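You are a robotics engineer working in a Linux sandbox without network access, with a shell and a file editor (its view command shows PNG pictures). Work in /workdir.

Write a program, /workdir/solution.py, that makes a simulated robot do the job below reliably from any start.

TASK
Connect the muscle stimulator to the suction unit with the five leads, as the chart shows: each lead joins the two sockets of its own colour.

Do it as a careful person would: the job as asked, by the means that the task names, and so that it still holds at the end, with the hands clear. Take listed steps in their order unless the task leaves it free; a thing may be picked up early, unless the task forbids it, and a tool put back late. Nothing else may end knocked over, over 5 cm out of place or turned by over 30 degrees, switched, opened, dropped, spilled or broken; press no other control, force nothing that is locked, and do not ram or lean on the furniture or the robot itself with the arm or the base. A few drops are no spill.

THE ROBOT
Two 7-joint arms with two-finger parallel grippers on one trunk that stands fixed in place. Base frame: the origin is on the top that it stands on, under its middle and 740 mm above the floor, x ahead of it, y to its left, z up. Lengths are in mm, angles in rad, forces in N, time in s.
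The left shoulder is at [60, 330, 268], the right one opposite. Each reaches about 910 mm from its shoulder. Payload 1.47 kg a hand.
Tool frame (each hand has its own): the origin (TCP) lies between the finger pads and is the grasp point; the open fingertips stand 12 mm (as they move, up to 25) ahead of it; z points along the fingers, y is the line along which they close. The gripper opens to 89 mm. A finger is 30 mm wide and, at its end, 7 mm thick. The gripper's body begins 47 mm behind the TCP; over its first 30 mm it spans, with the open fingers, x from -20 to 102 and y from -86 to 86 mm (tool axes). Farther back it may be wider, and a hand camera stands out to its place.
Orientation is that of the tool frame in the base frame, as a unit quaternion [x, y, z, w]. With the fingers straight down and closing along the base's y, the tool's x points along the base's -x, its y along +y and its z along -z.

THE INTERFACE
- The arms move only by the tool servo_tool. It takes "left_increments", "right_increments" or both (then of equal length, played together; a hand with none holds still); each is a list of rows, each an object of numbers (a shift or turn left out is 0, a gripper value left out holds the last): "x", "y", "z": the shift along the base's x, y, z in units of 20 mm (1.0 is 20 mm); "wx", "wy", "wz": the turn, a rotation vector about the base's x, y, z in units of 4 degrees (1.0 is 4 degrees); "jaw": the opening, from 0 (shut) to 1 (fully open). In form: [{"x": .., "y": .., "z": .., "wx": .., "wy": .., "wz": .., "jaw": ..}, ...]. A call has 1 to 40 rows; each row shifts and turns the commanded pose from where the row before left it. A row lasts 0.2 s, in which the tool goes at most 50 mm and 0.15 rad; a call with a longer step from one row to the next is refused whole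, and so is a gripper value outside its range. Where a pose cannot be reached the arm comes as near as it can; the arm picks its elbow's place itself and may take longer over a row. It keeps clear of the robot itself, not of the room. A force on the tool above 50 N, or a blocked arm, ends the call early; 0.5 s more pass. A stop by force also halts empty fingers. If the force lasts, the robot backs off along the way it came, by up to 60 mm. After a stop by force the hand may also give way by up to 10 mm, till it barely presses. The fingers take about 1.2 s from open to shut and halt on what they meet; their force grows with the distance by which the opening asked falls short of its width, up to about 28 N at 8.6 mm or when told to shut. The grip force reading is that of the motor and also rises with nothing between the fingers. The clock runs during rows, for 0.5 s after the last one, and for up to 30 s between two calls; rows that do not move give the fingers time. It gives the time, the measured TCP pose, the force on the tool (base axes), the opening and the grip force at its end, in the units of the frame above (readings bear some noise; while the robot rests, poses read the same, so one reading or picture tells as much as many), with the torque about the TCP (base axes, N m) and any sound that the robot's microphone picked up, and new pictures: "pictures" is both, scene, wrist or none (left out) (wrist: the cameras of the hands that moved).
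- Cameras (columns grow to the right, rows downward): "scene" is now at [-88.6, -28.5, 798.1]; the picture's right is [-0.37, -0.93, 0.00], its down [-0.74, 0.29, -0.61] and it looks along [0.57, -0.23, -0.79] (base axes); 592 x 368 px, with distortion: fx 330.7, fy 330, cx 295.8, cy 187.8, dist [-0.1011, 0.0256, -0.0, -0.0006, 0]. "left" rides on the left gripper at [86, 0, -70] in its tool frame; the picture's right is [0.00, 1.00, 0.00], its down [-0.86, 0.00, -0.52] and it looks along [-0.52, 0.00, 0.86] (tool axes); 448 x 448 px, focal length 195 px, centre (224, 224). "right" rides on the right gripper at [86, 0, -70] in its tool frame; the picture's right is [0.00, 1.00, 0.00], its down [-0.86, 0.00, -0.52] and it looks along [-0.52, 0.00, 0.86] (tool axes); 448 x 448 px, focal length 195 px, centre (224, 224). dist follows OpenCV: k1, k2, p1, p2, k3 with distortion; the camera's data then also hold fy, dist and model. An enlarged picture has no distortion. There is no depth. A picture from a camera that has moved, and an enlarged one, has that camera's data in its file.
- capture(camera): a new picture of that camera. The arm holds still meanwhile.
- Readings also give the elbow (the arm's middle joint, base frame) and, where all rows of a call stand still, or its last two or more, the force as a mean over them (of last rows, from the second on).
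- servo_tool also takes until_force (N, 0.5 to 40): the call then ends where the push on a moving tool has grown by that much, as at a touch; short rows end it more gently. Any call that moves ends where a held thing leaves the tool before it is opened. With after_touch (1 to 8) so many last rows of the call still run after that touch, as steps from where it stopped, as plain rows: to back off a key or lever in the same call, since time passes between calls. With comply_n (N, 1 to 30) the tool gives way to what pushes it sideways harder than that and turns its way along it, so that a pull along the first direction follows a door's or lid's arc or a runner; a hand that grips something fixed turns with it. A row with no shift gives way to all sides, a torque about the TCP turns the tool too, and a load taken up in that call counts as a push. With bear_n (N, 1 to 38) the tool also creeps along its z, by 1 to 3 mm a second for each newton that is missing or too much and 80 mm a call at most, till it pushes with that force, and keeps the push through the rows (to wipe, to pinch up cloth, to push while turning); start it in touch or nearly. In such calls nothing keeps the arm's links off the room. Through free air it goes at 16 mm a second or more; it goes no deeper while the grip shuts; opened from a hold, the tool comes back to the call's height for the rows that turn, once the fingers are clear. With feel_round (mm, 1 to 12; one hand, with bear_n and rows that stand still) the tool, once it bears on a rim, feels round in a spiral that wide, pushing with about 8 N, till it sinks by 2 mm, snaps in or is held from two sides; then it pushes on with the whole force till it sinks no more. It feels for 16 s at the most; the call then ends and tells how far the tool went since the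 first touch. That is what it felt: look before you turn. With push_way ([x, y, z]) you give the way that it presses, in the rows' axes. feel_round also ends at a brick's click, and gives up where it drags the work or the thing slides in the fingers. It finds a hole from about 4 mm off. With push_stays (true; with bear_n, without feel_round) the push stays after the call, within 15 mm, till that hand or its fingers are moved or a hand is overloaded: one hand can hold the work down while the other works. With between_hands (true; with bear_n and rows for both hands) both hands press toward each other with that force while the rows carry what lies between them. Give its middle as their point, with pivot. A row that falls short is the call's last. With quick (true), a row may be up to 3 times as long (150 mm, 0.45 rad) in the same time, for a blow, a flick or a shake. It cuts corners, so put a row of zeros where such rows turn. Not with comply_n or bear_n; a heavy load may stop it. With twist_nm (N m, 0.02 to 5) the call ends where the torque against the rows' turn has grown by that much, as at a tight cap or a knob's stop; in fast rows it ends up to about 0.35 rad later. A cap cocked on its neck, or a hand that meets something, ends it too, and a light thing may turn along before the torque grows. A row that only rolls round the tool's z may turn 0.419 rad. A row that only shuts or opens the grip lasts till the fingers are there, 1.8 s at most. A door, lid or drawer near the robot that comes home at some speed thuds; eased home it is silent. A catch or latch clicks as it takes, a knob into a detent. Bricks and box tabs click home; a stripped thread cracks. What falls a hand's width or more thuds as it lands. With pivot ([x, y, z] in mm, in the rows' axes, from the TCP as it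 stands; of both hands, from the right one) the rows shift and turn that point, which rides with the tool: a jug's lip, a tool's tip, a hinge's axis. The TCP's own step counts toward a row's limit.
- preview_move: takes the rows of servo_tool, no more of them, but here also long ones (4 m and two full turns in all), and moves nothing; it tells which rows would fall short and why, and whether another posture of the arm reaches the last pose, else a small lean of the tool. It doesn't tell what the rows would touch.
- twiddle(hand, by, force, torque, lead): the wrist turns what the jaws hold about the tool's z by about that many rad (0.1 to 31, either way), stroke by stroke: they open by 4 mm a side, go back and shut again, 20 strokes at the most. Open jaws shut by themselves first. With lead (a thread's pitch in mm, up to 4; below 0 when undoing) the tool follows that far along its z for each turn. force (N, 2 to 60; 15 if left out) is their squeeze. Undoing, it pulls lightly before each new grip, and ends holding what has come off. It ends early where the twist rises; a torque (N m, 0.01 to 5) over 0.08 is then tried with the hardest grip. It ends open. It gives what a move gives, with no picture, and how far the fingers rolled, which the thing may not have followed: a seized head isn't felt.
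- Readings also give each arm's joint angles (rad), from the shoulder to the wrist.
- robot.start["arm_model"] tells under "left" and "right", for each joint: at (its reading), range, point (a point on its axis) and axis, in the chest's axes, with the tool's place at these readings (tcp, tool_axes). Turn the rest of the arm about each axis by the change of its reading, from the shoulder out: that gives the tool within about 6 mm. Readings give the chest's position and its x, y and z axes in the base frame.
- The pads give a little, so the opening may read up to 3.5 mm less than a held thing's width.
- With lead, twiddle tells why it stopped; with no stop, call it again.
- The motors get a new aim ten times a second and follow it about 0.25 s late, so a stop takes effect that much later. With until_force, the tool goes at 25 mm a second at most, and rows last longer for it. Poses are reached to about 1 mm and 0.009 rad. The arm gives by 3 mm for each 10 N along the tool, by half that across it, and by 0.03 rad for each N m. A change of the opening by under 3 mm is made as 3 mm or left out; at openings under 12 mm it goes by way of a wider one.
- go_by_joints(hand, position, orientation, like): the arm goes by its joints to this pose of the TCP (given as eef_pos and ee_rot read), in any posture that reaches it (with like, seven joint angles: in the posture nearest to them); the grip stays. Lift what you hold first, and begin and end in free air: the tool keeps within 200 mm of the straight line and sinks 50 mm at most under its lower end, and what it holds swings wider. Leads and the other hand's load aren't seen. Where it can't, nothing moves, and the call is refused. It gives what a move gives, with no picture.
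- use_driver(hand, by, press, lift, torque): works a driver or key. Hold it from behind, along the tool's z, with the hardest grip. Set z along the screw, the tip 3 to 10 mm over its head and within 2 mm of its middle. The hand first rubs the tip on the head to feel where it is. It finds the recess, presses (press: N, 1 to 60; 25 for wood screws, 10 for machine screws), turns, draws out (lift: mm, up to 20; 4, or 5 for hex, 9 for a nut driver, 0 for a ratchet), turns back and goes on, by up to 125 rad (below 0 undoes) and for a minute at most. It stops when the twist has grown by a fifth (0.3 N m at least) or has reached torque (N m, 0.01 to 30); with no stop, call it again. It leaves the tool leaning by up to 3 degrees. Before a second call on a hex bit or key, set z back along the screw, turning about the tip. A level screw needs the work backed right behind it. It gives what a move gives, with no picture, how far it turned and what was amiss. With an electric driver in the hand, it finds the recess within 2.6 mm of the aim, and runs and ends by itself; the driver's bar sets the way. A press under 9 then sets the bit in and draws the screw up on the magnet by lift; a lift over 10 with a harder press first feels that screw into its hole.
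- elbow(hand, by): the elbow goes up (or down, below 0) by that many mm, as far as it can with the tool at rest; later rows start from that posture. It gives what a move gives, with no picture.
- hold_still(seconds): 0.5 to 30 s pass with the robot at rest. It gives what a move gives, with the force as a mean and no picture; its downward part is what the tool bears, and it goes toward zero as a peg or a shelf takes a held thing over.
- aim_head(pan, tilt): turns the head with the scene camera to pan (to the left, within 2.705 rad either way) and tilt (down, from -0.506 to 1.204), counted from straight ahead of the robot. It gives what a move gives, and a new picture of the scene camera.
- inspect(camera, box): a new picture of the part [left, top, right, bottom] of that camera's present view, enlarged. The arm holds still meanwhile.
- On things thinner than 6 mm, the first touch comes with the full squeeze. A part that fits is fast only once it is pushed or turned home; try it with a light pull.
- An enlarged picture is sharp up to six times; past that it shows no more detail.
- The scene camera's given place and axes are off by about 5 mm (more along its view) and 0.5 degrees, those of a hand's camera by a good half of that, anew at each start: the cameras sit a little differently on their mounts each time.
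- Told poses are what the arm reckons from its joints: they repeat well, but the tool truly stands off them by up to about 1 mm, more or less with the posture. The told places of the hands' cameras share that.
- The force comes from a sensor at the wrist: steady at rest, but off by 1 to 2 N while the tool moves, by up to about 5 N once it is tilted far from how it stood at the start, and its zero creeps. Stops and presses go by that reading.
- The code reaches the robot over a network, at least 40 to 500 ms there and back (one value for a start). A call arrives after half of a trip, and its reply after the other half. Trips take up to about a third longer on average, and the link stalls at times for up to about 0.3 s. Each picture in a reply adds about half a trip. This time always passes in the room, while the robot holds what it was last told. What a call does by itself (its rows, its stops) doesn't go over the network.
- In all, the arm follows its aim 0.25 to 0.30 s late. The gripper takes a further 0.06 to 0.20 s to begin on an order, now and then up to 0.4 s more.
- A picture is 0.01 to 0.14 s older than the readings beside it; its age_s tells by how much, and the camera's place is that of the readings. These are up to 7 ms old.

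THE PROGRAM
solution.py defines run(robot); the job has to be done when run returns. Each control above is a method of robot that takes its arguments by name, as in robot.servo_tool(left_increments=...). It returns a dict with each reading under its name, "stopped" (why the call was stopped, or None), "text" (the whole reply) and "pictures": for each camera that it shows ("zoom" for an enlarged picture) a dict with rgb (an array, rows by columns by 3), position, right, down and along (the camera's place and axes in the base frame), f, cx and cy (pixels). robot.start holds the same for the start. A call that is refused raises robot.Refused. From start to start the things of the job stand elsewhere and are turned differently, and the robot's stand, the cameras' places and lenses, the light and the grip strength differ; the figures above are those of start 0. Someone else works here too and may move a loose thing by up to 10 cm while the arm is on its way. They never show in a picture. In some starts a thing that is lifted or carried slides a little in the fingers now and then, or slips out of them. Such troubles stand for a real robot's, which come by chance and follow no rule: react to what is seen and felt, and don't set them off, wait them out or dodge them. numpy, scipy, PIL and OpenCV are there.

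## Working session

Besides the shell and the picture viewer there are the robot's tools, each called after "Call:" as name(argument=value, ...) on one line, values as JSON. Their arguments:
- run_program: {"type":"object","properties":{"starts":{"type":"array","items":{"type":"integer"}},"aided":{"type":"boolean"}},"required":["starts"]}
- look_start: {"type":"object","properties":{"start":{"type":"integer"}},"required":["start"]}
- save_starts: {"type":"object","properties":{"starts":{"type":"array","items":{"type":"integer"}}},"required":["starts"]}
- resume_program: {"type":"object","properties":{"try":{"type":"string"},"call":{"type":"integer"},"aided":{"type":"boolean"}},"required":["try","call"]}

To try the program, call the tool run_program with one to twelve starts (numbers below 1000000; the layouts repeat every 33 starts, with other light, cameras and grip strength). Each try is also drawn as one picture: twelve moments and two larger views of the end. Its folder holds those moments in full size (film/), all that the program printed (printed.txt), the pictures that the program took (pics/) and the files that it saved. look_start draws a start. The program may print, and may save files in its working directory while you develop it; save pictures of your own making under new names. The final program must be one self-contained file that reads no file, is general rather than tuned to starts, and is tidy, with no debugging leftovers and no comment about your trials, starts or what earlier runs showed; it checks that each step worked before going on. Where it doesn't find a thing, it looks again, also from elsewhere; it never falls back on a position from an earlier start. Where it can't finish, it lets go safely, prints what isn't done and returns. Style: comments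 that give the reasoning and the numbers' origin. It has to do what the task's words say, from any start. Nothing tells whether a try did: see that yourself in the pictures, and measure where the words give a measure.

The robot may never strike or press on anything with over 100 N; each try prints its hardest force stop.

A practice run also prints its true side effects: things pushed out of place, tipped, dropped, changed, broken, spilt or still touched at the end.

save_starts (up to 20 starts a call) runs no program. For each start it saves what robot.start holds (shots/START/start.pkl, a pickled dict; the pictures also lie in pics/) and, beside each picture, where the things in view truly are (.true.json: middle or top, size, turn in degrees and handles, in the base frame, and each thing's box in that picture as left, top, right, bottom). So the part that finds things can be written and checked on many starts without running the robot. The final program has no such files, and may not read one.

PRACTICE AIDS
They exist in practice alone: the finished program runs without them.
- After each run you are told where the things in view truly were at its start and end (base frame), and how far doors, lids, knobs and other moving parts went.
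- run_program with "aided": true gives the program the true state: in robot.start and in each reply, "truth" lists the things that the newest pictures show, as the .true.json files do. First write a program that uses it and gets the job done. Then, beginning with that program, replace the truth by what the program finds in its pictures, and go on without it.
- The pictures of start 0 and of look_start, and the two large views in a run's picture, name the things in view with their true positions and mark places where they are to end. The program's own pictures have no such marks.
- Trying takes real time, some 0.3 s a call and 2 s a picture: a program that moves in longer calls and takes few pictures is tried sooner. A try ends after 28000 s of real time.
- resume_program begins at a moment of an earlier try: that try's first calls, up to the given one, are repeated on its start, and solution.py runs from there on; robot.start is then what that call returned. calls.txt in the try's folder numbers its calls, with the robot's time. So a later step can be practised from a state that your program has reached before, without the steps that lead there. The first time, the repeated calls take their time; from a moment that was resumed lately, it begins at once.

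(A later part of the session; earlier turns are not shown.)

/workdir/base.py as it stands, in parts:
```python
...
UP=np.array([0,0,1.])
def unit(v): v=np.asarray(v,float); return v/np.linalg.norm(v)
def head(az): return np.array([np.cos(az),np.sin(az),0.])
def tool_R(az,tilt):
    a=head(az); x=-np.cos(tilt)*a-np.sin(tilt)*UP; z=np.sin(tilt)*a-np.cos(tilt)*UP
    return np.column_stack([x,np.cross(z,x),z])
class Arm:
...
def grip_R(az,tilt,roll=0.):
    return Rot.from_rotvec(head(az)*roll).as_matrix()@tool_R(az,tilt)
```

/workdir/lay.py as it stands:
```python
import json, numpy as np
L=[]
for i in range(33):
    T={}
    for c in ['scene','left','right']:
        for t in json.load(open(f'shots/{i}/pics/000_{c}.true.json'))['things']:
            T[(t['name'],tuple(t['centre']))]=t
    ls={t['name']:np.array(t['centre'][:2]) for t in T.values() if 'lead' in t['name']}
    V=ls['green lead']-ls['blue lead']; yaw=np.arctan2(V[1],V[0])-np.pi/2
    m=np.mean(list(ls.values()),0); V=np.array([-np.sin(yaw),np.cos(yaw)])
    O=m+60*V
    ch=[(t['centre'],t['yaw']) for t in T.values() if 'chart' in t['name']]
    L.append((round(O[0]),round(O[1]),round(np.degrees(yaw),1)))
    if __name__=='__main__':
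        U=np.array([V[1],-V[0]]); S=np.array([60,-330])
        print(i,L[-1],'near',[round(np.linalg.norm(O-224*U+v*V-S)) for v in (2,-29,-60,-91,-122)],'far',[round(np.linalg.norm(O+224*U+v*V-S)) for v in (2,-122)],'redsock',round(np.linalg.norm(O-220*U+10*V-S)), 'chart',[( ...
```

View /workdir/runs/011_start0/film.png

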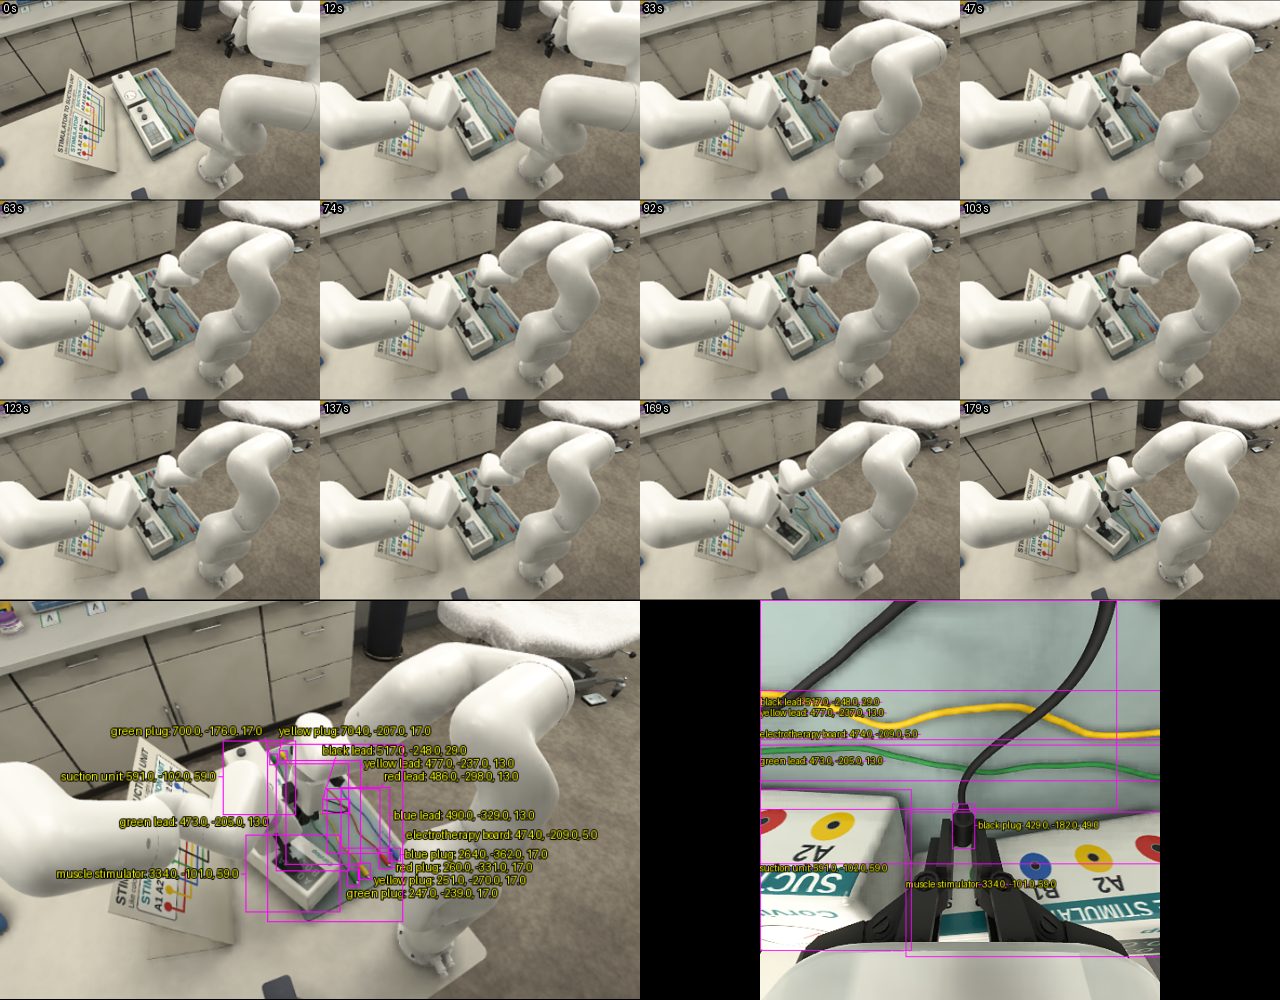

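```bash
cd /workdir; cat > kin.py <<'E'
from base import *
class Kin:
    def __init__(s,start,side):
        m=start['arm_model'][side]; s.at=np.array(m['at']); s.lim=np.array(m['range'])
        c=np.array(start['chest position'])
        s.pt=np.array(m['point'])+c; s.ax=np.array([unit(a) for a in m['axis']]); s.tcp=np.array(m['tcp'])+c; s.R0=np.array(m['tool_axes']).T
    def fk(s,q):
        R=np.eye(3); t=np.zeros(3); P=[];Ax=[]
        for p,a,d in zip(s.pt,s.ax,q-s.at):
            P.append(R@p+t); Ax.append(R@a)
            r=cv2.Rodrigues(a*d)[0]
            t=R@(p-r@p)+t; R=R@r
        return R@s.tcp+t,R@s.R0,np.array(P),np.array(Ax)
    def ik(s,q,p,R,it=200):
        q=np.array(q,float)
        for i in range(it):
            tp,tR,P,Ax=s.fk(q)
            e=np.r_[(p-tp)/200,Rot.from_matrix(R@tR.T).as_rotvec()]
            n=np.linalg.norm(e)
            if n<1e-3: break
            J=np.vstack([np.cross(Ax,tp-P).T/200,Ax.T])
            q=q+J.T@np.linalg.solve(J@J.T+1e-3*np.eye(6),e*min(1,0.1/n))
        return q,n
E
cat > m3.py <<'E'
from kin import *
from lay import L
S=pickle.load(open('shots/0/start.pkl','rb'))
p=S['pictures']['scene']
K=np.array([[p['f'],0,p['cx']],[0,p['fy'],p['cy']],[0,0,1]])
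for px,z in [((130,127),265),((100,289),265),((216,318),0),((213,183),0)]:
    n=cv2.undistortPoints(np.array([[px]],float),K,p['dist'])[0,0]
    d=p['along']+n[0]*p['right']+n[1]*p['down']; X=p['position']+d*(z-p['position'][2])/d[2]
    a=np.radians(-11); print(px,((X-[420,122,0])@head(a)).round(),((X-[420,122,0])@head(a+np.pi/2)).round())
KR=Kin(S,'right'); KL=Kin(S,'left')
q0=np.array([-0.485, -0.117, 0.485, 2.236, 0.063, 1.014, 1.398]); print(KR.fk(q0)[0])
np.set_printoptions(precision=2,suppress=True,linewidth=200)
for i in [0,1,3,5,14,19,27,29,32,6]:
    x,y,yaw=L[i]; yaw=np.radians(yaw); U=head(yaw);V=head(yaw+np.pi/2); B=lambda u,v,z:np.array([x,y,0])+u*U+v*V+z*UP
    qh,_=KR.ik(q0,B(0,-100,150),tool_R(yaw+np.pi/2,0))
    res=[]
    for side in(-1,1):
        for v,roll in [(2,24),(-29,6),(-60,0),(-91,0),(-122,0)]:
            for t in range(0,45,5):
                R=grip_R(yaw+(side<0)*np.pi,np.radians(t),np.radians(roll)*side)
                corner=B(side*210,v,11); P=corner-15*R[:,0]-25*R[:,2]
                q,n=KR.ik(qh,P,R)
                if n<2e-3 and 0.55<q[3]<3.03: break
            res.append((t,round(q[6],1)))
    print(i,'pick',' '.join('%d(%.1f)'%r for r in res))
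    res=[]
    for u in (-220,-175,-130,220):
        for roll in range(0,45,5):
            R=grip_R(yaw+np.pi/2,np.radians(15),np.radians(roll)*(-1 if u>0 else 1)*-1*-1)
            R=R if (R[:,2]@U)*u>=0 else grip_R(yaw+np.pi/2,np.radians(15),-np.radians(roll)*(-1 if u>0 else 1))
            q,n=KR.ik(qh,B(u,-5,68),R)
            if n<2e-3 and 0.55<q[3]<3.03: break
        res.append(roll)
    print('   insert rolls',res)
    for u in (-125,130):
        for t in range(5,50,5):
            tip=B(u,125,95); d=unit((tip-[60,330,0])*[1,1,0])
            R=Rot.from_rotvec(np.cross(d,UP)*np.radians(t)).as_matrix()@tool_R(yaw,0)
            q,n=KL.ik(KL.at,tip-25*R[:,2],R)
            if n<2e-3 and q[3]>0.65: break
        P=KL.fk(q)[2]; loc=lambda X:np.round([(X-B(0,0,0))@U,(X-B(0,0,0))@V,X[2]])
        print('   hold',u,'tilt',t,q,'elbow',loc(P[3]),'wrist',loc(P[4]))
E
python3 m3.py
```

```text
(130, 127) 192.0 42.0
(100, 289) -220.0 47.0
(216, 318) -216.0 -100.0
(213, 183) 198.0 -111.0
[ 488.0553527  -324.17984864  200.82312039]
0 pick 10(-0.7) 10(-0.2) 10(-0.1) 10(-0.2) 10(-0.3) 0(3.0) 0(3.2) 0(3.3) 0(3.2) 0(3.2)
   insert rolls [10, 0, 0, 0]
   hold -125 tilt 5 [ 2.07  0.45 -1.12  2.12  0.57  0.81 -2.4 ] elbow [-384.  441.  523.] wrist [-191.  198.  360.]
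   hold 130 tilt 5 [ 3.11 -0.99 -2.07  1.38 -0.91  1.2  -1.9 ] elbow [-84. 515. 409.] wrist [ 89. 213. 360.]
1 pick 25(-0.5) 25(-0.1) 25(-0.1) 25(-0.1) 25(-0.2) 0(2.8) 0(3.2) 0(3.3) 0(3.2) 0(3.1)
   insert rolls [25, 15, 5, 0]
   hold -125 tilt 5 [ 1.9   0.59 -0.91  1.85  0.59  0.9  -2.57] elbow [-446.  400.  494.] wrist [-202.  186.  360.]
   hold 130 tilt 10 [ 3.61 -1.19 -2.19  0.82 -0.92  1.26 -2.17] elbow [-197.  465.  348.] wrist [ 51. 217. 350.]
3 pick 10(-0.8) 15(-0.4) 15(-0.3) 15(-0.3) 10(-0.5) 0(2.8) 0(3.0) 0(3.1) 0(3.0) 0(3.0)
   insert rolls [15, 5, 0, 0]
   hold -125 tilt 5 [ 1.81  0.7  -0.87  1.67  0.64  0.98 -2.41] elbow [-404.  454.  470.] wrist [-192.  197.  360.]
   hold 130 tilt 10 [ 3.65 -1.23 -2.21  0.69 -0.9   1.3  -2.08] elbow [-162.  495.  336.] wrist [ 61. 225. 350.]
5 pick 20(-0.7) 25(-0.3) 25(-0.2) 20(-0.3) 15(-0.4) 0(2.7) 0(3.0) 0(3.1) 0(3.0) 0(3.0)
   insert rolls [20, 10, 0, 0]
   hold -125 tilt 5 [ 1.79  0.75 -0.83  1.57  0.63  1.01 -2.48] elbow [-428.  437.  459.] wrist [-197.  192.  360.]
   hold 130 tilt 20 [ 3.65 -1.21 -2.22  0.86 -0.98  1.04 -2.06] elbow [-196.  521.  343.] wrist [ 30. 253. 326.]
14 pick 25(-0.5) 25(-0.1) 25(-0.0) 25(-0.1) 25(-0.1) 0(2.9) 0(3.2) 0(3.3) 0(3.2) 0(3.2)
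   insert rolls [25, 15, 5, 0]
   hold -125 tilt 5 [ 1.92  0.53 -0.93  1.93  0.56  0.87 -2.59] elbow [-448.  390.  505.] wrist [-203.  184.  360.]
   hold 130 tilt 10 [ 3.51 -1.14 -2.16  0.96 -0.93  1.23 -2.15] elbow [-192.  470.  363.] wrist [ 52. 217. 350.]
19 pick 25(-0.4) 25(-0.1) 25(0.0) 25(-0.0) 25(-0.1) 0(3.0) 0(3.3) 0(3.4) 0(3.3) 0(3.3)
   insert rolls [25, 15, 5, 0]
   hold -125 tilt 5 [ 2.18  0.25 -1.12  2.26  0.35  0.71 -2.29] elbow [-357.  446.  546.] wrist [-185.  203.  359.]
   hold 130 tilt 5 [ 3.11 -0.91 -2.06  1.52 -0.88  1.15 -1.92] elbow [-90. 508. 427.] wrist [ 86. 212. 360.]
27 pick 20(-0.6) 25(-0.2) 25(-0.1) 25(-0.2) 20(-0.3) 0(2.9) 0(3.2) 0(3.2) 0(3.2) 0(3.1)
   insert rolls [25, 10, 0, 0]
   hold -125 tilt 5 [ 1.96  0.49 -0.92  1.97  0.53  0.84 -2.37] elbow [-382.  451.  511.] wrist [-189.  200.  359.]
   hold 130 tilt 5 [ 3.4  -1.05 -2.16  1.13 -0.87  1.26 -1.97] elbow [-107.  505.  387.] wrist [ 84. 212. 360.]
29 pick 0(-1.0) 0(-0.9) 0(-0.8) 0(-0.8) 0(-0.8) 15(2.6) 10(2.7) 10(2.7) 15(2.6) 15(2.6)
   insert rolls [0, 0, 0, 10]
   hold -125 tilt 5 [ 1.51  0.96 -0.81  1.18  0.7   1.18 -1.81] elbow [-173.  569.  407.] wrist [-141.  222.  359.]
   hold 130 tilt 5 [ 3.41 -1.11 -2.23  0.95 -0.83  1.3  -1.55] elbow [ 76. 571. 370.] wrist [125. 224. 359.]
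32 pick 0(-0.8) 0(-0.2) 0(-0.1) 5(-0.2) 5(-0.2) 0(3.1) 0(3.3) 0(3.3) 0(3.2) 0(3.2)
   insert rolls [0, 0, 0, 0]
   hold -125 tilt 5 [ 2.31  0.13 -1.4   2.38  0.21  0.67 -2.12] elbow [-307.  469.  557.] wrist [-173.  212.  359.]
   hold 130 tilt 5 [ 2.73 -0.89 -1.93  1.72 -0.94  1.13 -1.81] elbow [-51. 525. 439.] wrist [ 95. 215. 360.]
6 pick 0(-1.0) 0(-0.7) 0(-0.6) 0(-0.6) 0(-0.7) 0(2.9) 0(3.0) 0(3.0) 0(3.0) 0(2.9)
   insert rolls [0, 0, 0, 0]
   hold -125 tilt 5 [ 1.77  0.7  -0.94  1.71  0.68  0.98 -2.29] elbow [-358.  487.  471.] wrist [-182.  205.  360.]
   hold 130 tilt 5 [ 3.41 -1.15 -2.17  0.9  -0.9   1.34 -1.91] elbow [-81. 522. 360.] wrist [ 91. 215. 359.]
```

```bash
cd /workdir; python3 - <<'E'
import re
from lay import L
s=open('base.py').read()
s+="\nLAY=%r\n"%[(a,b,float(c)) for a,b,c in L]
s+='''
def run(robot):
    import io, contextlib
    A=Arm(robot); L=Arm(robot,'left')
    out={}
    def snap(name,box):
        r=robot.inspect(camera='right',box=box); p=r['pictures']['zoom']
        out[name]=dict(pic=p,p=A.p,R=A.R,w=A.last['right_width'],truth=r['truth'],q=A.last['right_joint angles'])
    def go(*a,**k):
        with contextlib.redirect_stdout(io.StringIO()): A.go(*a,**k)
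        A.run([{}]); print(A.last['right_joint angles'],np.round(A.p-A.cp,1))
    L.go(L.cp*[1,1,0]+400*UP,jaw=0)
    go([470,-450,400],tool_R(np.radians(95),np.radians(15)))
    snap('survey',[92,0,356,264])
    T={}
    for t in robot.start['truth']+out['survey']['truth']: T[t['name']]=np.array(t['centre'][:2])
    m=(T['green lead']+T['blue lead'])/2; V=unit(np.r_[T['green lead']-T['blue lead'],0]); yaw=np.arctan2(V[1],V[0])-np.pi/2
    U=head(yaw); O=np.r_[m,0]+60*V
    B=lambda u,v,z:O+u*U+v*V+z*UP
    out['frame']=(O,yaw)
    go(B(0,-100,130),tool_R(yaw+np.pi/2,0)); snap('fingers',[99,198,349,448]); snap('tipL',[90,235,170,315])
    go(B(-130,-15,145),tool_R(yaw+np.pi/2,np.radians(20)),jaw=22); snap('panelA',[104,90,344,330])
    go(B(-120,-40,200),tool_R(yaw+np.pi/2,0)); snap('overA',[74,0,374,300])
    go(B(-200,-60,110),tool_R(yaw+np.pi,np.radians(20))); snap('pickA',[144,100,304,260])
    go(B(120,-40,200),tool_R(yaw+np.pi/2,0)); snap('overB',[74,0,374,300])
    go(B(130,-15,145),tool_R(yaw+np.pi/2,np.radians(20))); snap('panelB',[104,90,344,330])
    go(B(215,-60,110),tool_R(yaw,np.radians(12))); snap('pickB',[144,80,304,240])
    pickle.dump(out,open('out.pkl','wb'))
'''
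open('solution.py','w').write(s)
E
```

```text
(no output)
```

Call:
run_program(starts=[1,5,12,29,32,40], aided=true)

```text
start 1: the program ran to its end; ended at 35 s after 26 calls; force stops 0; side effects: none; picture: runs/012_start1/film.png
truly, at the start (base frame, mm): red lead middle [403.0, -416.0, 13.0]; red plug middle [177.0, -381.0, 17.0], turned 82.0 degrees; red plug middle [629.0, -452.0, 17.0], turned 82.0 degrees; yellow lead middle [413.0, -355.0, 13.0]; yellow plug middle [187.0, -319.0, 17.0], turned 81.0 degrees; yellow plug middle [639.0, -391.0, 17.0], turned -100.0 degrees; blue lead middle [399.0, -447.0, 13.0]; blue plug middle [173.0, -411.0, 17.0], turned -103.0 degrees; blue plug middle [624.0, -483.0, 17.0], turned -100.0 degrees; green lead middle [418.0, -324.0, 13.0]; green plug middle [192.0, -289.0, 17.0], turned 81.0 degrees; green plug middle [644.0, -360.0, 17.0], turned -99.0 degrees; black lead middle [408.0, -385.0, 13.0]; black plug middle [182.0, -350.0, 17.0], turned -130.0 degrees; black plug middle [634.0, -421.0, 17.0], turned -100.0 degrees; wiring chart middle [440.0, 7.0, 133.0], turned -14.0 degrees
truly, at the end (base frame, mm): red lead middle [403.0, -416.0, 13.0]; red plug middle [629.0, -452.0, 17.0], turned 82.0 degrees; yellow lead middle [413.0, -355.0, 13.0]; yellow plug middle [187.0, -319.0, 17.0], turned 81.0 degrees; yellow plug middle [639.0, -391.0, 17.0], turned -100.0 degrees; blue lead middle [399.0, -447.0, 13.0]; blue plug middle [624.0, -483.0, 17.0], turned -100.0 degrees; green lead middle [418.0, -324.0, 13.0]; green plug middle [192.0, -289.0, 17.0], turned 81.0 degrees; green plug middle [644.0, -360.0, 17.0], turned -99.0 degrees; black lead middle [408.0, -385.0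, 13.0]; black plug middle [182.0, -350.0, 17.0], turned -130.0 degrees; black plug middle [634.0, -421.0, 17.0], turned -100.0 degrees; suction unit middle [560.0, -258.0, 59.0], turned -9.0 degrees; electrotherapy board middle [418.0, -326.0, 5.0], turned -9.0 degrees; wiring chart middle [440.0, 7.0, 133.0], turned -14.0 degrees
go err [-0.4  0.3  0.2] [-0.11  0.   -0.11] F [0.1, -0.1, -0.3] w 0.0  t 1.6 []
[-0.665, -0.054, 0.23, 1.602, 0.244, 1.719, 1.07] [-1.   0.2  0.3]
[-0.674, -0.258, 0.403, 2.597, 0.145, 0.787, 1.34] [-1.4  0.  -0.1]
[-0.454, -0.827, 0.185, 2.955, 0.534, 1.133, 1.131] [-0.9  0.3 -0.6]
[-0.524, -0.941, 0.386, 2.798, 0.326, 1.264, 1.337] [-1.1  0.1 -0.3]
[-0.182, -0.703, 0.024, 2.962, 0.012, 1.234, -0.023] [-1.7  0.7  0.2]
[-0.342, 0.037, 0.232, 2.084, -0.012, 1.021, 1.62] [-1.8  0.5 -0.9]
[-0.412, 0.166, 0.222, 2.121, 0.398, 0.915, 1.278] [-1.6  0.4 -0.3]
[0.024, 0.344, -0.187, 2.035, 0.115, 0.562, 3.06] [-1.5  0.7 -0.7]

start 5: the program ran to its end; ended at 32 s after 26 calls; force stops 0; side effects: none; picture: runs/012_start5/film.png
truly, at the start (base frame, mm): red lead middle [405.0, -477.0, 13.0]; red plug middle [178.0, -447.0, 17.0], turned 83.0 degrees; red plug middle [632.0, -506.0, 17.0], turned 84.0 degrees; yellow lead middle [413.0, -415.0, 13.0]; yellow plug middle [186.0, -385.0, 17.0], turned 83.0 degrees; yellow plug middle [640.0, -445.0, 17.0], turned -99.0 degrees; blue lead middle [401.0, -508.0, 13.0]; blue plug middle [174.0, -477.0, 17.0], turned 85.0 degrees; blue plug middle [628.0, -537.0, 17.0], turned -99.0 degrees; green lead middle [417.0, -384.0, 13.0]; green plug middle [190.0, -354.0, 17.0], turned 83.0 degrees; green plug middle [644.0, -415.0, 17.0], turned -98.0 degrees; black lead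 middle [409.0, -445.0, 13.0]; black plug middle [182.0, -416.0, 17.0], turned 86.0 degrees; black plug middle [636.0, -476.0, 17.0], turned -98.0 degrees; wiring chart middle [479.0, -113.0, 133.0], turned -10.0 degrees
truly, at the end (base frame, mm): red lead middle [405.0, -477.0, 13.0]; red plug middle [178.0, -447.0, 17.0], turned 83.0 degrees; red plug middle [632.0, -506.0, 17.0], turned 84.0 degrees; yellow lead middle [413.0, -415.0, 13.0]; yellow plug middle [186.0, -385.0, 17.0], turned 83.0 degrees; yellow plug middle [640.0, -445.0, 17.0], turned -99.0 degrees; blue lead middle [401.0, -508.0, 13.0]; blue plug middle [628.0, -537.0, 17.0], turned -99.0 degrees; green lead middle [417.0, -384.0, 13.0]; green plug middle [644.0, -415.0, 17.0], turned -98.0 degrees; black lead middle [409.0, -445.0, 13.0]; black plug middle [182.0, -416.0, 17.0], turned 86.0 degrees; black plug middle [636.0, -476.0, 17.0], turned -98.0 degrees; suction unit middle [558.0, -314.0, 59.0], turned -8.0 degrees; electrotherapy board middle [417.0, -386.0, 5.0], turned -8.0 degrees; wiring chart middle [479.0, -113.0, 133.0], turned -10.0 degrees
go err [ 0.   0.3 -0.4] [0. 0. 0.] F [0.0, -0.1, -0.1] w 0.0  t 1.4 []
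[-0.794, -0.058, 0.354, 1.607, 0.251, 1.716, 1.065] [-0.5  0.3 -0.6]
[-0.869, -0.178, 0.445, 2.52, 0.11, 0.784, 1.189] [0.  0.7 0.4]
[-0.752, -0.684, 0.229, 2.861, 0.497, 1.162, 0.867] [ 0.3  0.1 -0.4]
[-0.777, -0.874, 0.387, 2.77, 0.312, 1.222, 1.073] [-0.2 -0.1  0. ]
[-0.504, -0.607, 0.091, 2.908, -0.061, 1.173, -0.276] [-0.7 -0.6  0.5]
[-0.545, 0.075, 0.318, 2.042, -0.024, 1.026, 1.489] [-0.2 -0.3 -0.5]
[-0.616, 0.222, 0.318, 2.046, 0.333, 0.969, 1.196] [-0.3 -0.1 -0.3]
[-0.251, 0.374, -0.005, 1.979, 0.045, 0.578, 2.978] [-0.8 -0.4 -0.1]

start 12: the program ran to its end; ended at 36 s after 26 calls; force stops 0; side effects: none; picture: runs/012_start12/film.png
truly, at the start (base frame, mm): red lead middle [503.0, -304.0, 13.0]; red plug middle [281.0, -359.0, 17.0], turned 104.0 degrees; red plug middle [726.0, -249.0, 17.0], turned 105.0 degrees; yellow lead middle [488.0, -244.0, 13.0]; yellow plug middle [267.0, -299.0, 17.0], turned 104.0 degrees; yellow plug middle [711.0, -188.0, 17.0], turned -77.0 degrees; blue lead middle [511.0, -334.0, 13.0]; blue plug middle [289.0, -389.0, 17.0], turned -81.0 degrees; blue plug middle [733.0, -279.0, 17.0], turned -77.0 degrees; green lead middle [481.0, -213.0, 13.0]; green plug middle [259.0, -268.0, 17.0], turned 104.0 degrees; green plug middle [703.0, -159.0, 17.0], turned -76.0 degrees; black lead middle [495.0, -273.0, 13.0]; black plug middle [274.0, -329.0, 17.0], turned -107.0 degrees; black plug middle [718.0, -219.0, 17.0], turned -78.0 degrees; muscle stimulator middle [334.0, -159.0, 59.0], turned 14.0 degrees
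truly, at the end (base frame, mm): red lead middle [503.0, -304.0, 13.0]; red plug middle [726.0, -249.0, 17.0], turned 105.0 degrees; yellow lead middle [488.0, -244.0, 13.0]; yellow plug middle [267.0, -299.0, 17.0], turned 104.0 degrees; yellow plug middle [711.0, -188.0, 17.0], turned -77.0 degrees; blue lead middle [511.0, -334.0, 13.0]; blue plug middle [733.0, -279.0, 17.0], turned -77.0 degrees; green lead middle [481.0, -213.0, 13.0]; green plug middle [259.0, -268.0, 17.0], turned 104.0 degrees; green plug middle [703.0, -159.0, 17.0], turned -76.0 degrees; black lead middle [495.0, -273.0, 13.0]; black plug middle [718.0, -219.0, 17.0], turned -78.0 degrees; suction unit middle [586.0, -97.0, 59.0], turned 14.0 degrees; electrotherapy board middle [482.0, -215.0, 5.0], turned 14.0 degrees; muscle stimulator middle [334.0, -159.0, 59.0], turned 14.0 degrees; wiring chart middle [419.0, 86.0, 133.0], turned 5.0 degrees
go err [-0.4  0.6 -0.5] [-0.34 -0.11  0.  ] F [-0.1, -0.2, 0.3] w 5.0  t 1.3 []
[-0.717, -0.049, 0.283, 1.597, 0.243, 1.723, 1.07] [ 0.  -0.1  0.4]
[-0.475, 0.063, 0.517, 2.276, -0.042, 0.812, 1.396] [-0.1  0.1  0.7]
[-0.447, -0.419, 0.447, 2.663, 0.597, 1.052, 0.929] [ 0.5 -0.5  0. ]
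[-0.487, -0.592, 0.574, 2.573, 0.346, 1.107, 1.173] [ 0.4 -0.3  0.9]
[-0.251, -0.326, 0.332, 2.69, 0.044, 1.103, -0.225] [ 0.3 -1.2  0.8]
[-0.171, 0.342, 0.415, 1.712, -0.152, 1.124, 1.613] [-0.2 -1.   0.3]
[-0.3, 0.475, 0.485, 1.738, 0.155, 1.018, 1.384] [-1.  -1.3  1.3]
[0.15, 0.599, 0.01, 1.618, 0.024, 0.717, 3.039] [ 0.3 -1.2  0.6]

start 29: the program ran to its end; ended at 35 s after 26 calls; force stops 0; side effects: none; picture: runs/012_start29/film.png
truly, at the start (base frame, mm): red lead middle [635.0, -368.0, 13.0]; red plug middle [448.0, -499.0, 17.0], turned 126.0 degrees; red plug middle [823.0, -236.0, 17.0], turned 126.0 degrees; yellow lead middle [600.0, -317.0, 13.0]; yellow plug middle [413.0, -448.0, 17.0], turned 125.0 degrees; yellow plug middle [787.0, -186.0, 17.0], turned -56.0 degrees; blue lead middle [654.0, -393.0, 13.0]; blue plug middle [466.0, -524.0, 17.0], turned -59.0 degrees; blue plug middle [841.0, -262.0, 17.0], turned -56.0 degrees; green lead middle [582.0, -291.0, 13.0]; green plug middle [395.0, -423.0, 17.0], turned 125.0 degrees; black lead middle [617.0, -342.0, 13.0]; black plug middle [430.0, -474.0, 17.0], turned -86.0 degrees; black plug middle [805.0, -211.0, 17.0], turned -56.0 degrees; muscle stimulator middle [425.0, -294.0, 59.0], turned 35.0 degrees; wiring chart middle [387.0, -21.0, 133.0], turned 15.0 degrees
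truly, at the end (base frame, mm): red lead middle [635.0, -368.0, 13.0]; red plug middle [448.0, -499.0, 17.0], turned 126.0 degrees; red plug middle [823.0, -236.0, 17.0], turned 126.0 degrees; yellow lead middle [600.0, -317.0, 13.0]; yellow plug middle [413.0, -448.0, 17.0], turned 125.0 degrees; yellow plug middle [787.0, -186.0, 17.0], turned -56.0 degrees; blue lead middle [654.0, -393.0, 13.0]; blue plug middle [466.0, -524.0, 17.0], turned -59.0 degrees; blue plug middle [841.0, -262.0, 17.0], turned -56.0 degrees; green lead middle [582.0, -291.0, 13.0]; green plug middle [770.0, -160.0, 17.0], turned -55.0 degrees; black lead middle [617.0, -342.0, 13.0]; black plug middle [430.0, -474.0, 17.0], turned -86.0 degrees; black plug middle [805.0, -211.0, 17.0], turned -56.0 degrees; suction unit middle [638.0, -145.0, 59.0], turned 35.0 degrees; electrotherapy board middle [583.0, -293.0, 5.0], turned 35.0 degrees
go err [-0.1  0.3  0.5] [ 0.    0.   -0.11] F [-0.2, -0.2, 0.1] w 0.0  t 1.4 []
[-0.969, -0.059, 0.522, 1.6, 0.255, 1.723, 1.058] [-0.6 -0.6 -0.3]
[-0.579, 0.555, 0.611, 1.682, -0.365, 1.023, 1.112] [-0.5 -0.  -0.2]
[-0.969, 0.222, 0.775, 2.079, 0.096, 1.159, 0.719] [ 0.1 -0.3 -0.3]
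[-0.937, -0.035, 0.785, 2.154, 0.028, 1.014, 0.792] [-0.4 -0.6  0. ]
[-0.988, 0.244, 0.829, 2.168, -0.468, 1.122, -0.49] [ 0.6 -1.6  0.9]
[-0.229, 0.731, 0.553, 1.173, -0.367, 1.337, 1.248] [-0.5 -1.8 -0.7]
[-0.265, 0.983, 0.646, 0.946, -0.209, 1.489, 1.166] [-0.8 -2.1  0.4]
[-0.003, 0.997, 0.248, 0.951, -0.126, 1.023, 2.693] [-0.5 -1.8  0.1]

start 32: the program crashed; ended at 4 s after 2 calls; force stops 0; side effects: none; picture: runs/012_start32/film.png
truly, at the start (base frame, mm): red lead middle [510.0, -198.0, 13.0]; red plug middle [289.0, -257.0, 17.0], turned 105.0 degrees; red plug middle [731.0, -139.0, 17.0], turned 106.0 degrees; yellow lead middle [494.0, -139.0, 13.0]; yellow plug middle [273.0, -197.0, 17.0], turned 105.0 degrees; yellow plug middle [715.0, -80.0, 17.0], turned -76.0 degrees; blue lead middle [519.0, -229.0, 13.0]; blue plug middle [297.0, -287.0, 17.0], turned 107.0 degrees; blue plug middle [739.0, -169.0, 17.0], turned -76.0 degrees; green lead middle [486.0, -108.0, 13.0]; green plug middle [265.0, -167.0, 17.0], turned 105.0 degrees; green plug middle [707.0, -50.0, 17.0], turned -75.0 degrees; black lead middle [502.0, -168.0, 13.0]; black plug middle [281.0, -227.0, 17.0], turned 109.0 degrees; black plug middle [723.0, -109.0, 17.0], turned -76.0 degrees; suction unit middle [589.0, 10.0, 59.0], turned 15.0 degrees
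truly, at the end (base frame, mm): red lead middle [510.0, -198.0, 13.0]; red plug middle [289.0, -257.0, 17.0], turned 105.0 degrees; red plug middle [731.0, -139.0, 17.0], turned 106.0 degrees; yellow lead middle [494.0, -139.0, 13.0]; yellow plug middle [273.0, -197.0, 17.0], turned 105.0 degrees; yellow plug middle [715.0, -80.0, 17.0], turned -76.0 degrees; blue lead middle [519.0, -229.0, 13.0]; blue plug middle [297.0, -287.0, 17.0], turned 107.0 degrees; blue plug middle [739.0, -169.0, 17.0], turned -76.0 degrees; green lead middle [486.0, -108.0, 13.0]; green plug middle [265.0, -167.0, 17.0], turned 105.0 degrees; green plug middle [707.0, -50.0, 17.0], turned -75.0 degrees; black lead middle [502.0, -168.0, 13.0]; black plug middle [281.0, -227.0, 17.0], turned 109.0 degrees; black plug middle [723.0, -109.0, 17.0], turned -76.0 degrees; suction unit middle [589.0, 10.0, 59.0], turned 15.0 degrees
go err [ 0.1  0.5 -0.6] [-0.11  0.23  0.  ] F [-0.2, -0.1, -0.1] w 0.0  t 1.6 []
Traceback (most recent call last):
  File "solution.py", line 53, in run
    go([470,-450,400],tool_R(np.radians(95),np.radians(15)))
    ~~^^^^^^^^^^^^^^^^^^^^^^^^^^^^^^^^^^^^^^^^^^^^^^^^^^^^^^
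  File "solution.py", line 50, in go
    with contextlib.redirect_stdout(io.StringIO()): A.go(*a,**k)
                                                    ~~~~^^^^^^^^
  File "solution.py", line 33, in go
    elif np.linalg.norm(s.p-p)>12: s.cp=s.p; s.cR=s.R; raise RuntimeError('short %s'%(s.p-p))
                                                       ^^^^^^^^^^^^^^^^^^^^^^^^^^^^^^^^^^^^^^
RuntimeError: short [-18.2  59.2 -33.8]

start 40: the program ran to its end; ended at 34 s after 26 calls; force stops 0; side effects: none; picture: runs/012_start40/film.png
truly, at the start (base frame, mm): red lead middle [490.0, -283.0, 13.0]; red plug middle [267.0, -330.0, 17.0], turned 102.0 degrees; red plug middle [714.0, -236.0, 17.0], turned 102.0 degrees; yellow lead middle [477.0, -222.0, 13.0]; yellow plug middle [254.0, -269.0, 17.0], turned 102.0 degrees; yellow plug middle [702.0, -175.0, 17.0], turned -79.0 degrees; blue lead middle [497.0, -313.0, 13.0]; blue plug middle [273.0, -360.0, 17.0], turned -83.0 degrees; blue plug middle [721.0, -266.0, 17.0], turned -79.0 degrees; green lead middle [471.0, -192.0, 13.0]; green plug middle [248.0, -239.0, 17.0], turned 102.0 degrees; green plug middle [695.0, -145.0, 17.0], turned -78.0 degrees; black lead middle [484.0, -252.0, 13.0]; black plug middle [260.0, -299.0, 17.0], turned -110.0 degrees; black plug middle [708.0, -205.0, 17.0], turned -80.0 degrees; wiring chart middle [439.0, 116.0, 133.0], turned 25.0 degrees
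truly, at the end (base frame, mm): red lead middle [490.0, -283.0, 13.0]; red plug middle [267.0, -330.0, 17.0], turned 102.0 degrees; red plug middle [714.0, -236.0, 17.0], turned 102.0 degrees; yellow lead middle [477.0, -222.0, 13.0]; yellow plug middle [254.0, -269.0, 17.0], turned 102.0 degrees; yellow plug middle [702.0, -175.0, 17.0], turned -79.0 degrees; blue lead middle [497.0, -313.0, 13.0]; blue plug middle [273.0, -360.0, 17.0], turned -83.0 degrees; blue plug middle [721.0, -266.0, 17.0], turned -79.0 degrees; green lead middle [471.0, -192.0, 13.0]; green plug middle [248.0, -239.0, 17.0], turned 102.0 degrees; green plug middle [695.0, -145.0, 17.0], turned -78.0 degrees; black lead middle [484.0, -252.0, 13.0]; black plug middle [260.0, -299.0, 17.0], turned -110.0 degrees; black plug middle [708.0, -205.0, 17.0], turned -80.0 degrees; suction unit middle [581.0, -79.0, 59.0], turned 12.0 degrees
go err [0.  0.1 0. ] [0.   0.23 0.11] F [0.1, 0.1, 0.1] w 0.0  t 1.6 []
[-0.641, -0.052, 0.213, 1.604, 0.241, 1.712, 1.073] [ 0.8  0.5 -0.9]
[-0.4, 0.03, 0.489, 2.313, -0.016, 0.805, 1.457] [1.2 0.6 0.1]
[-0.312, -0.464, 0.405, 2.712, 0.628, 1.019, 1.026] [ 1.   1.3 -0.2]
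[-0.374, -0.616, 0.55, 2.599, 0.347, 1.107, 1.293] [ 1.   1.  -0.6]
[-0.117, -0.354, 0.293, 2.717, 0.082, 1.115, -0.117] [0.5 1.1 0.2]
[-0.051, 0.307, 0.314, 1.749, -0.105, 1.101, 1.653] [ 0.2  1.  -0.8]
[-0.223, 0.436, 0.429, 1.785, 0.206, 0.976, 1.417] [0.5 0.7 0.2]
[0.283, 0.576, -0.108, 1.663, 0.098, 0.696, 3.06] [ 0.3  0.3 -0.7]
```

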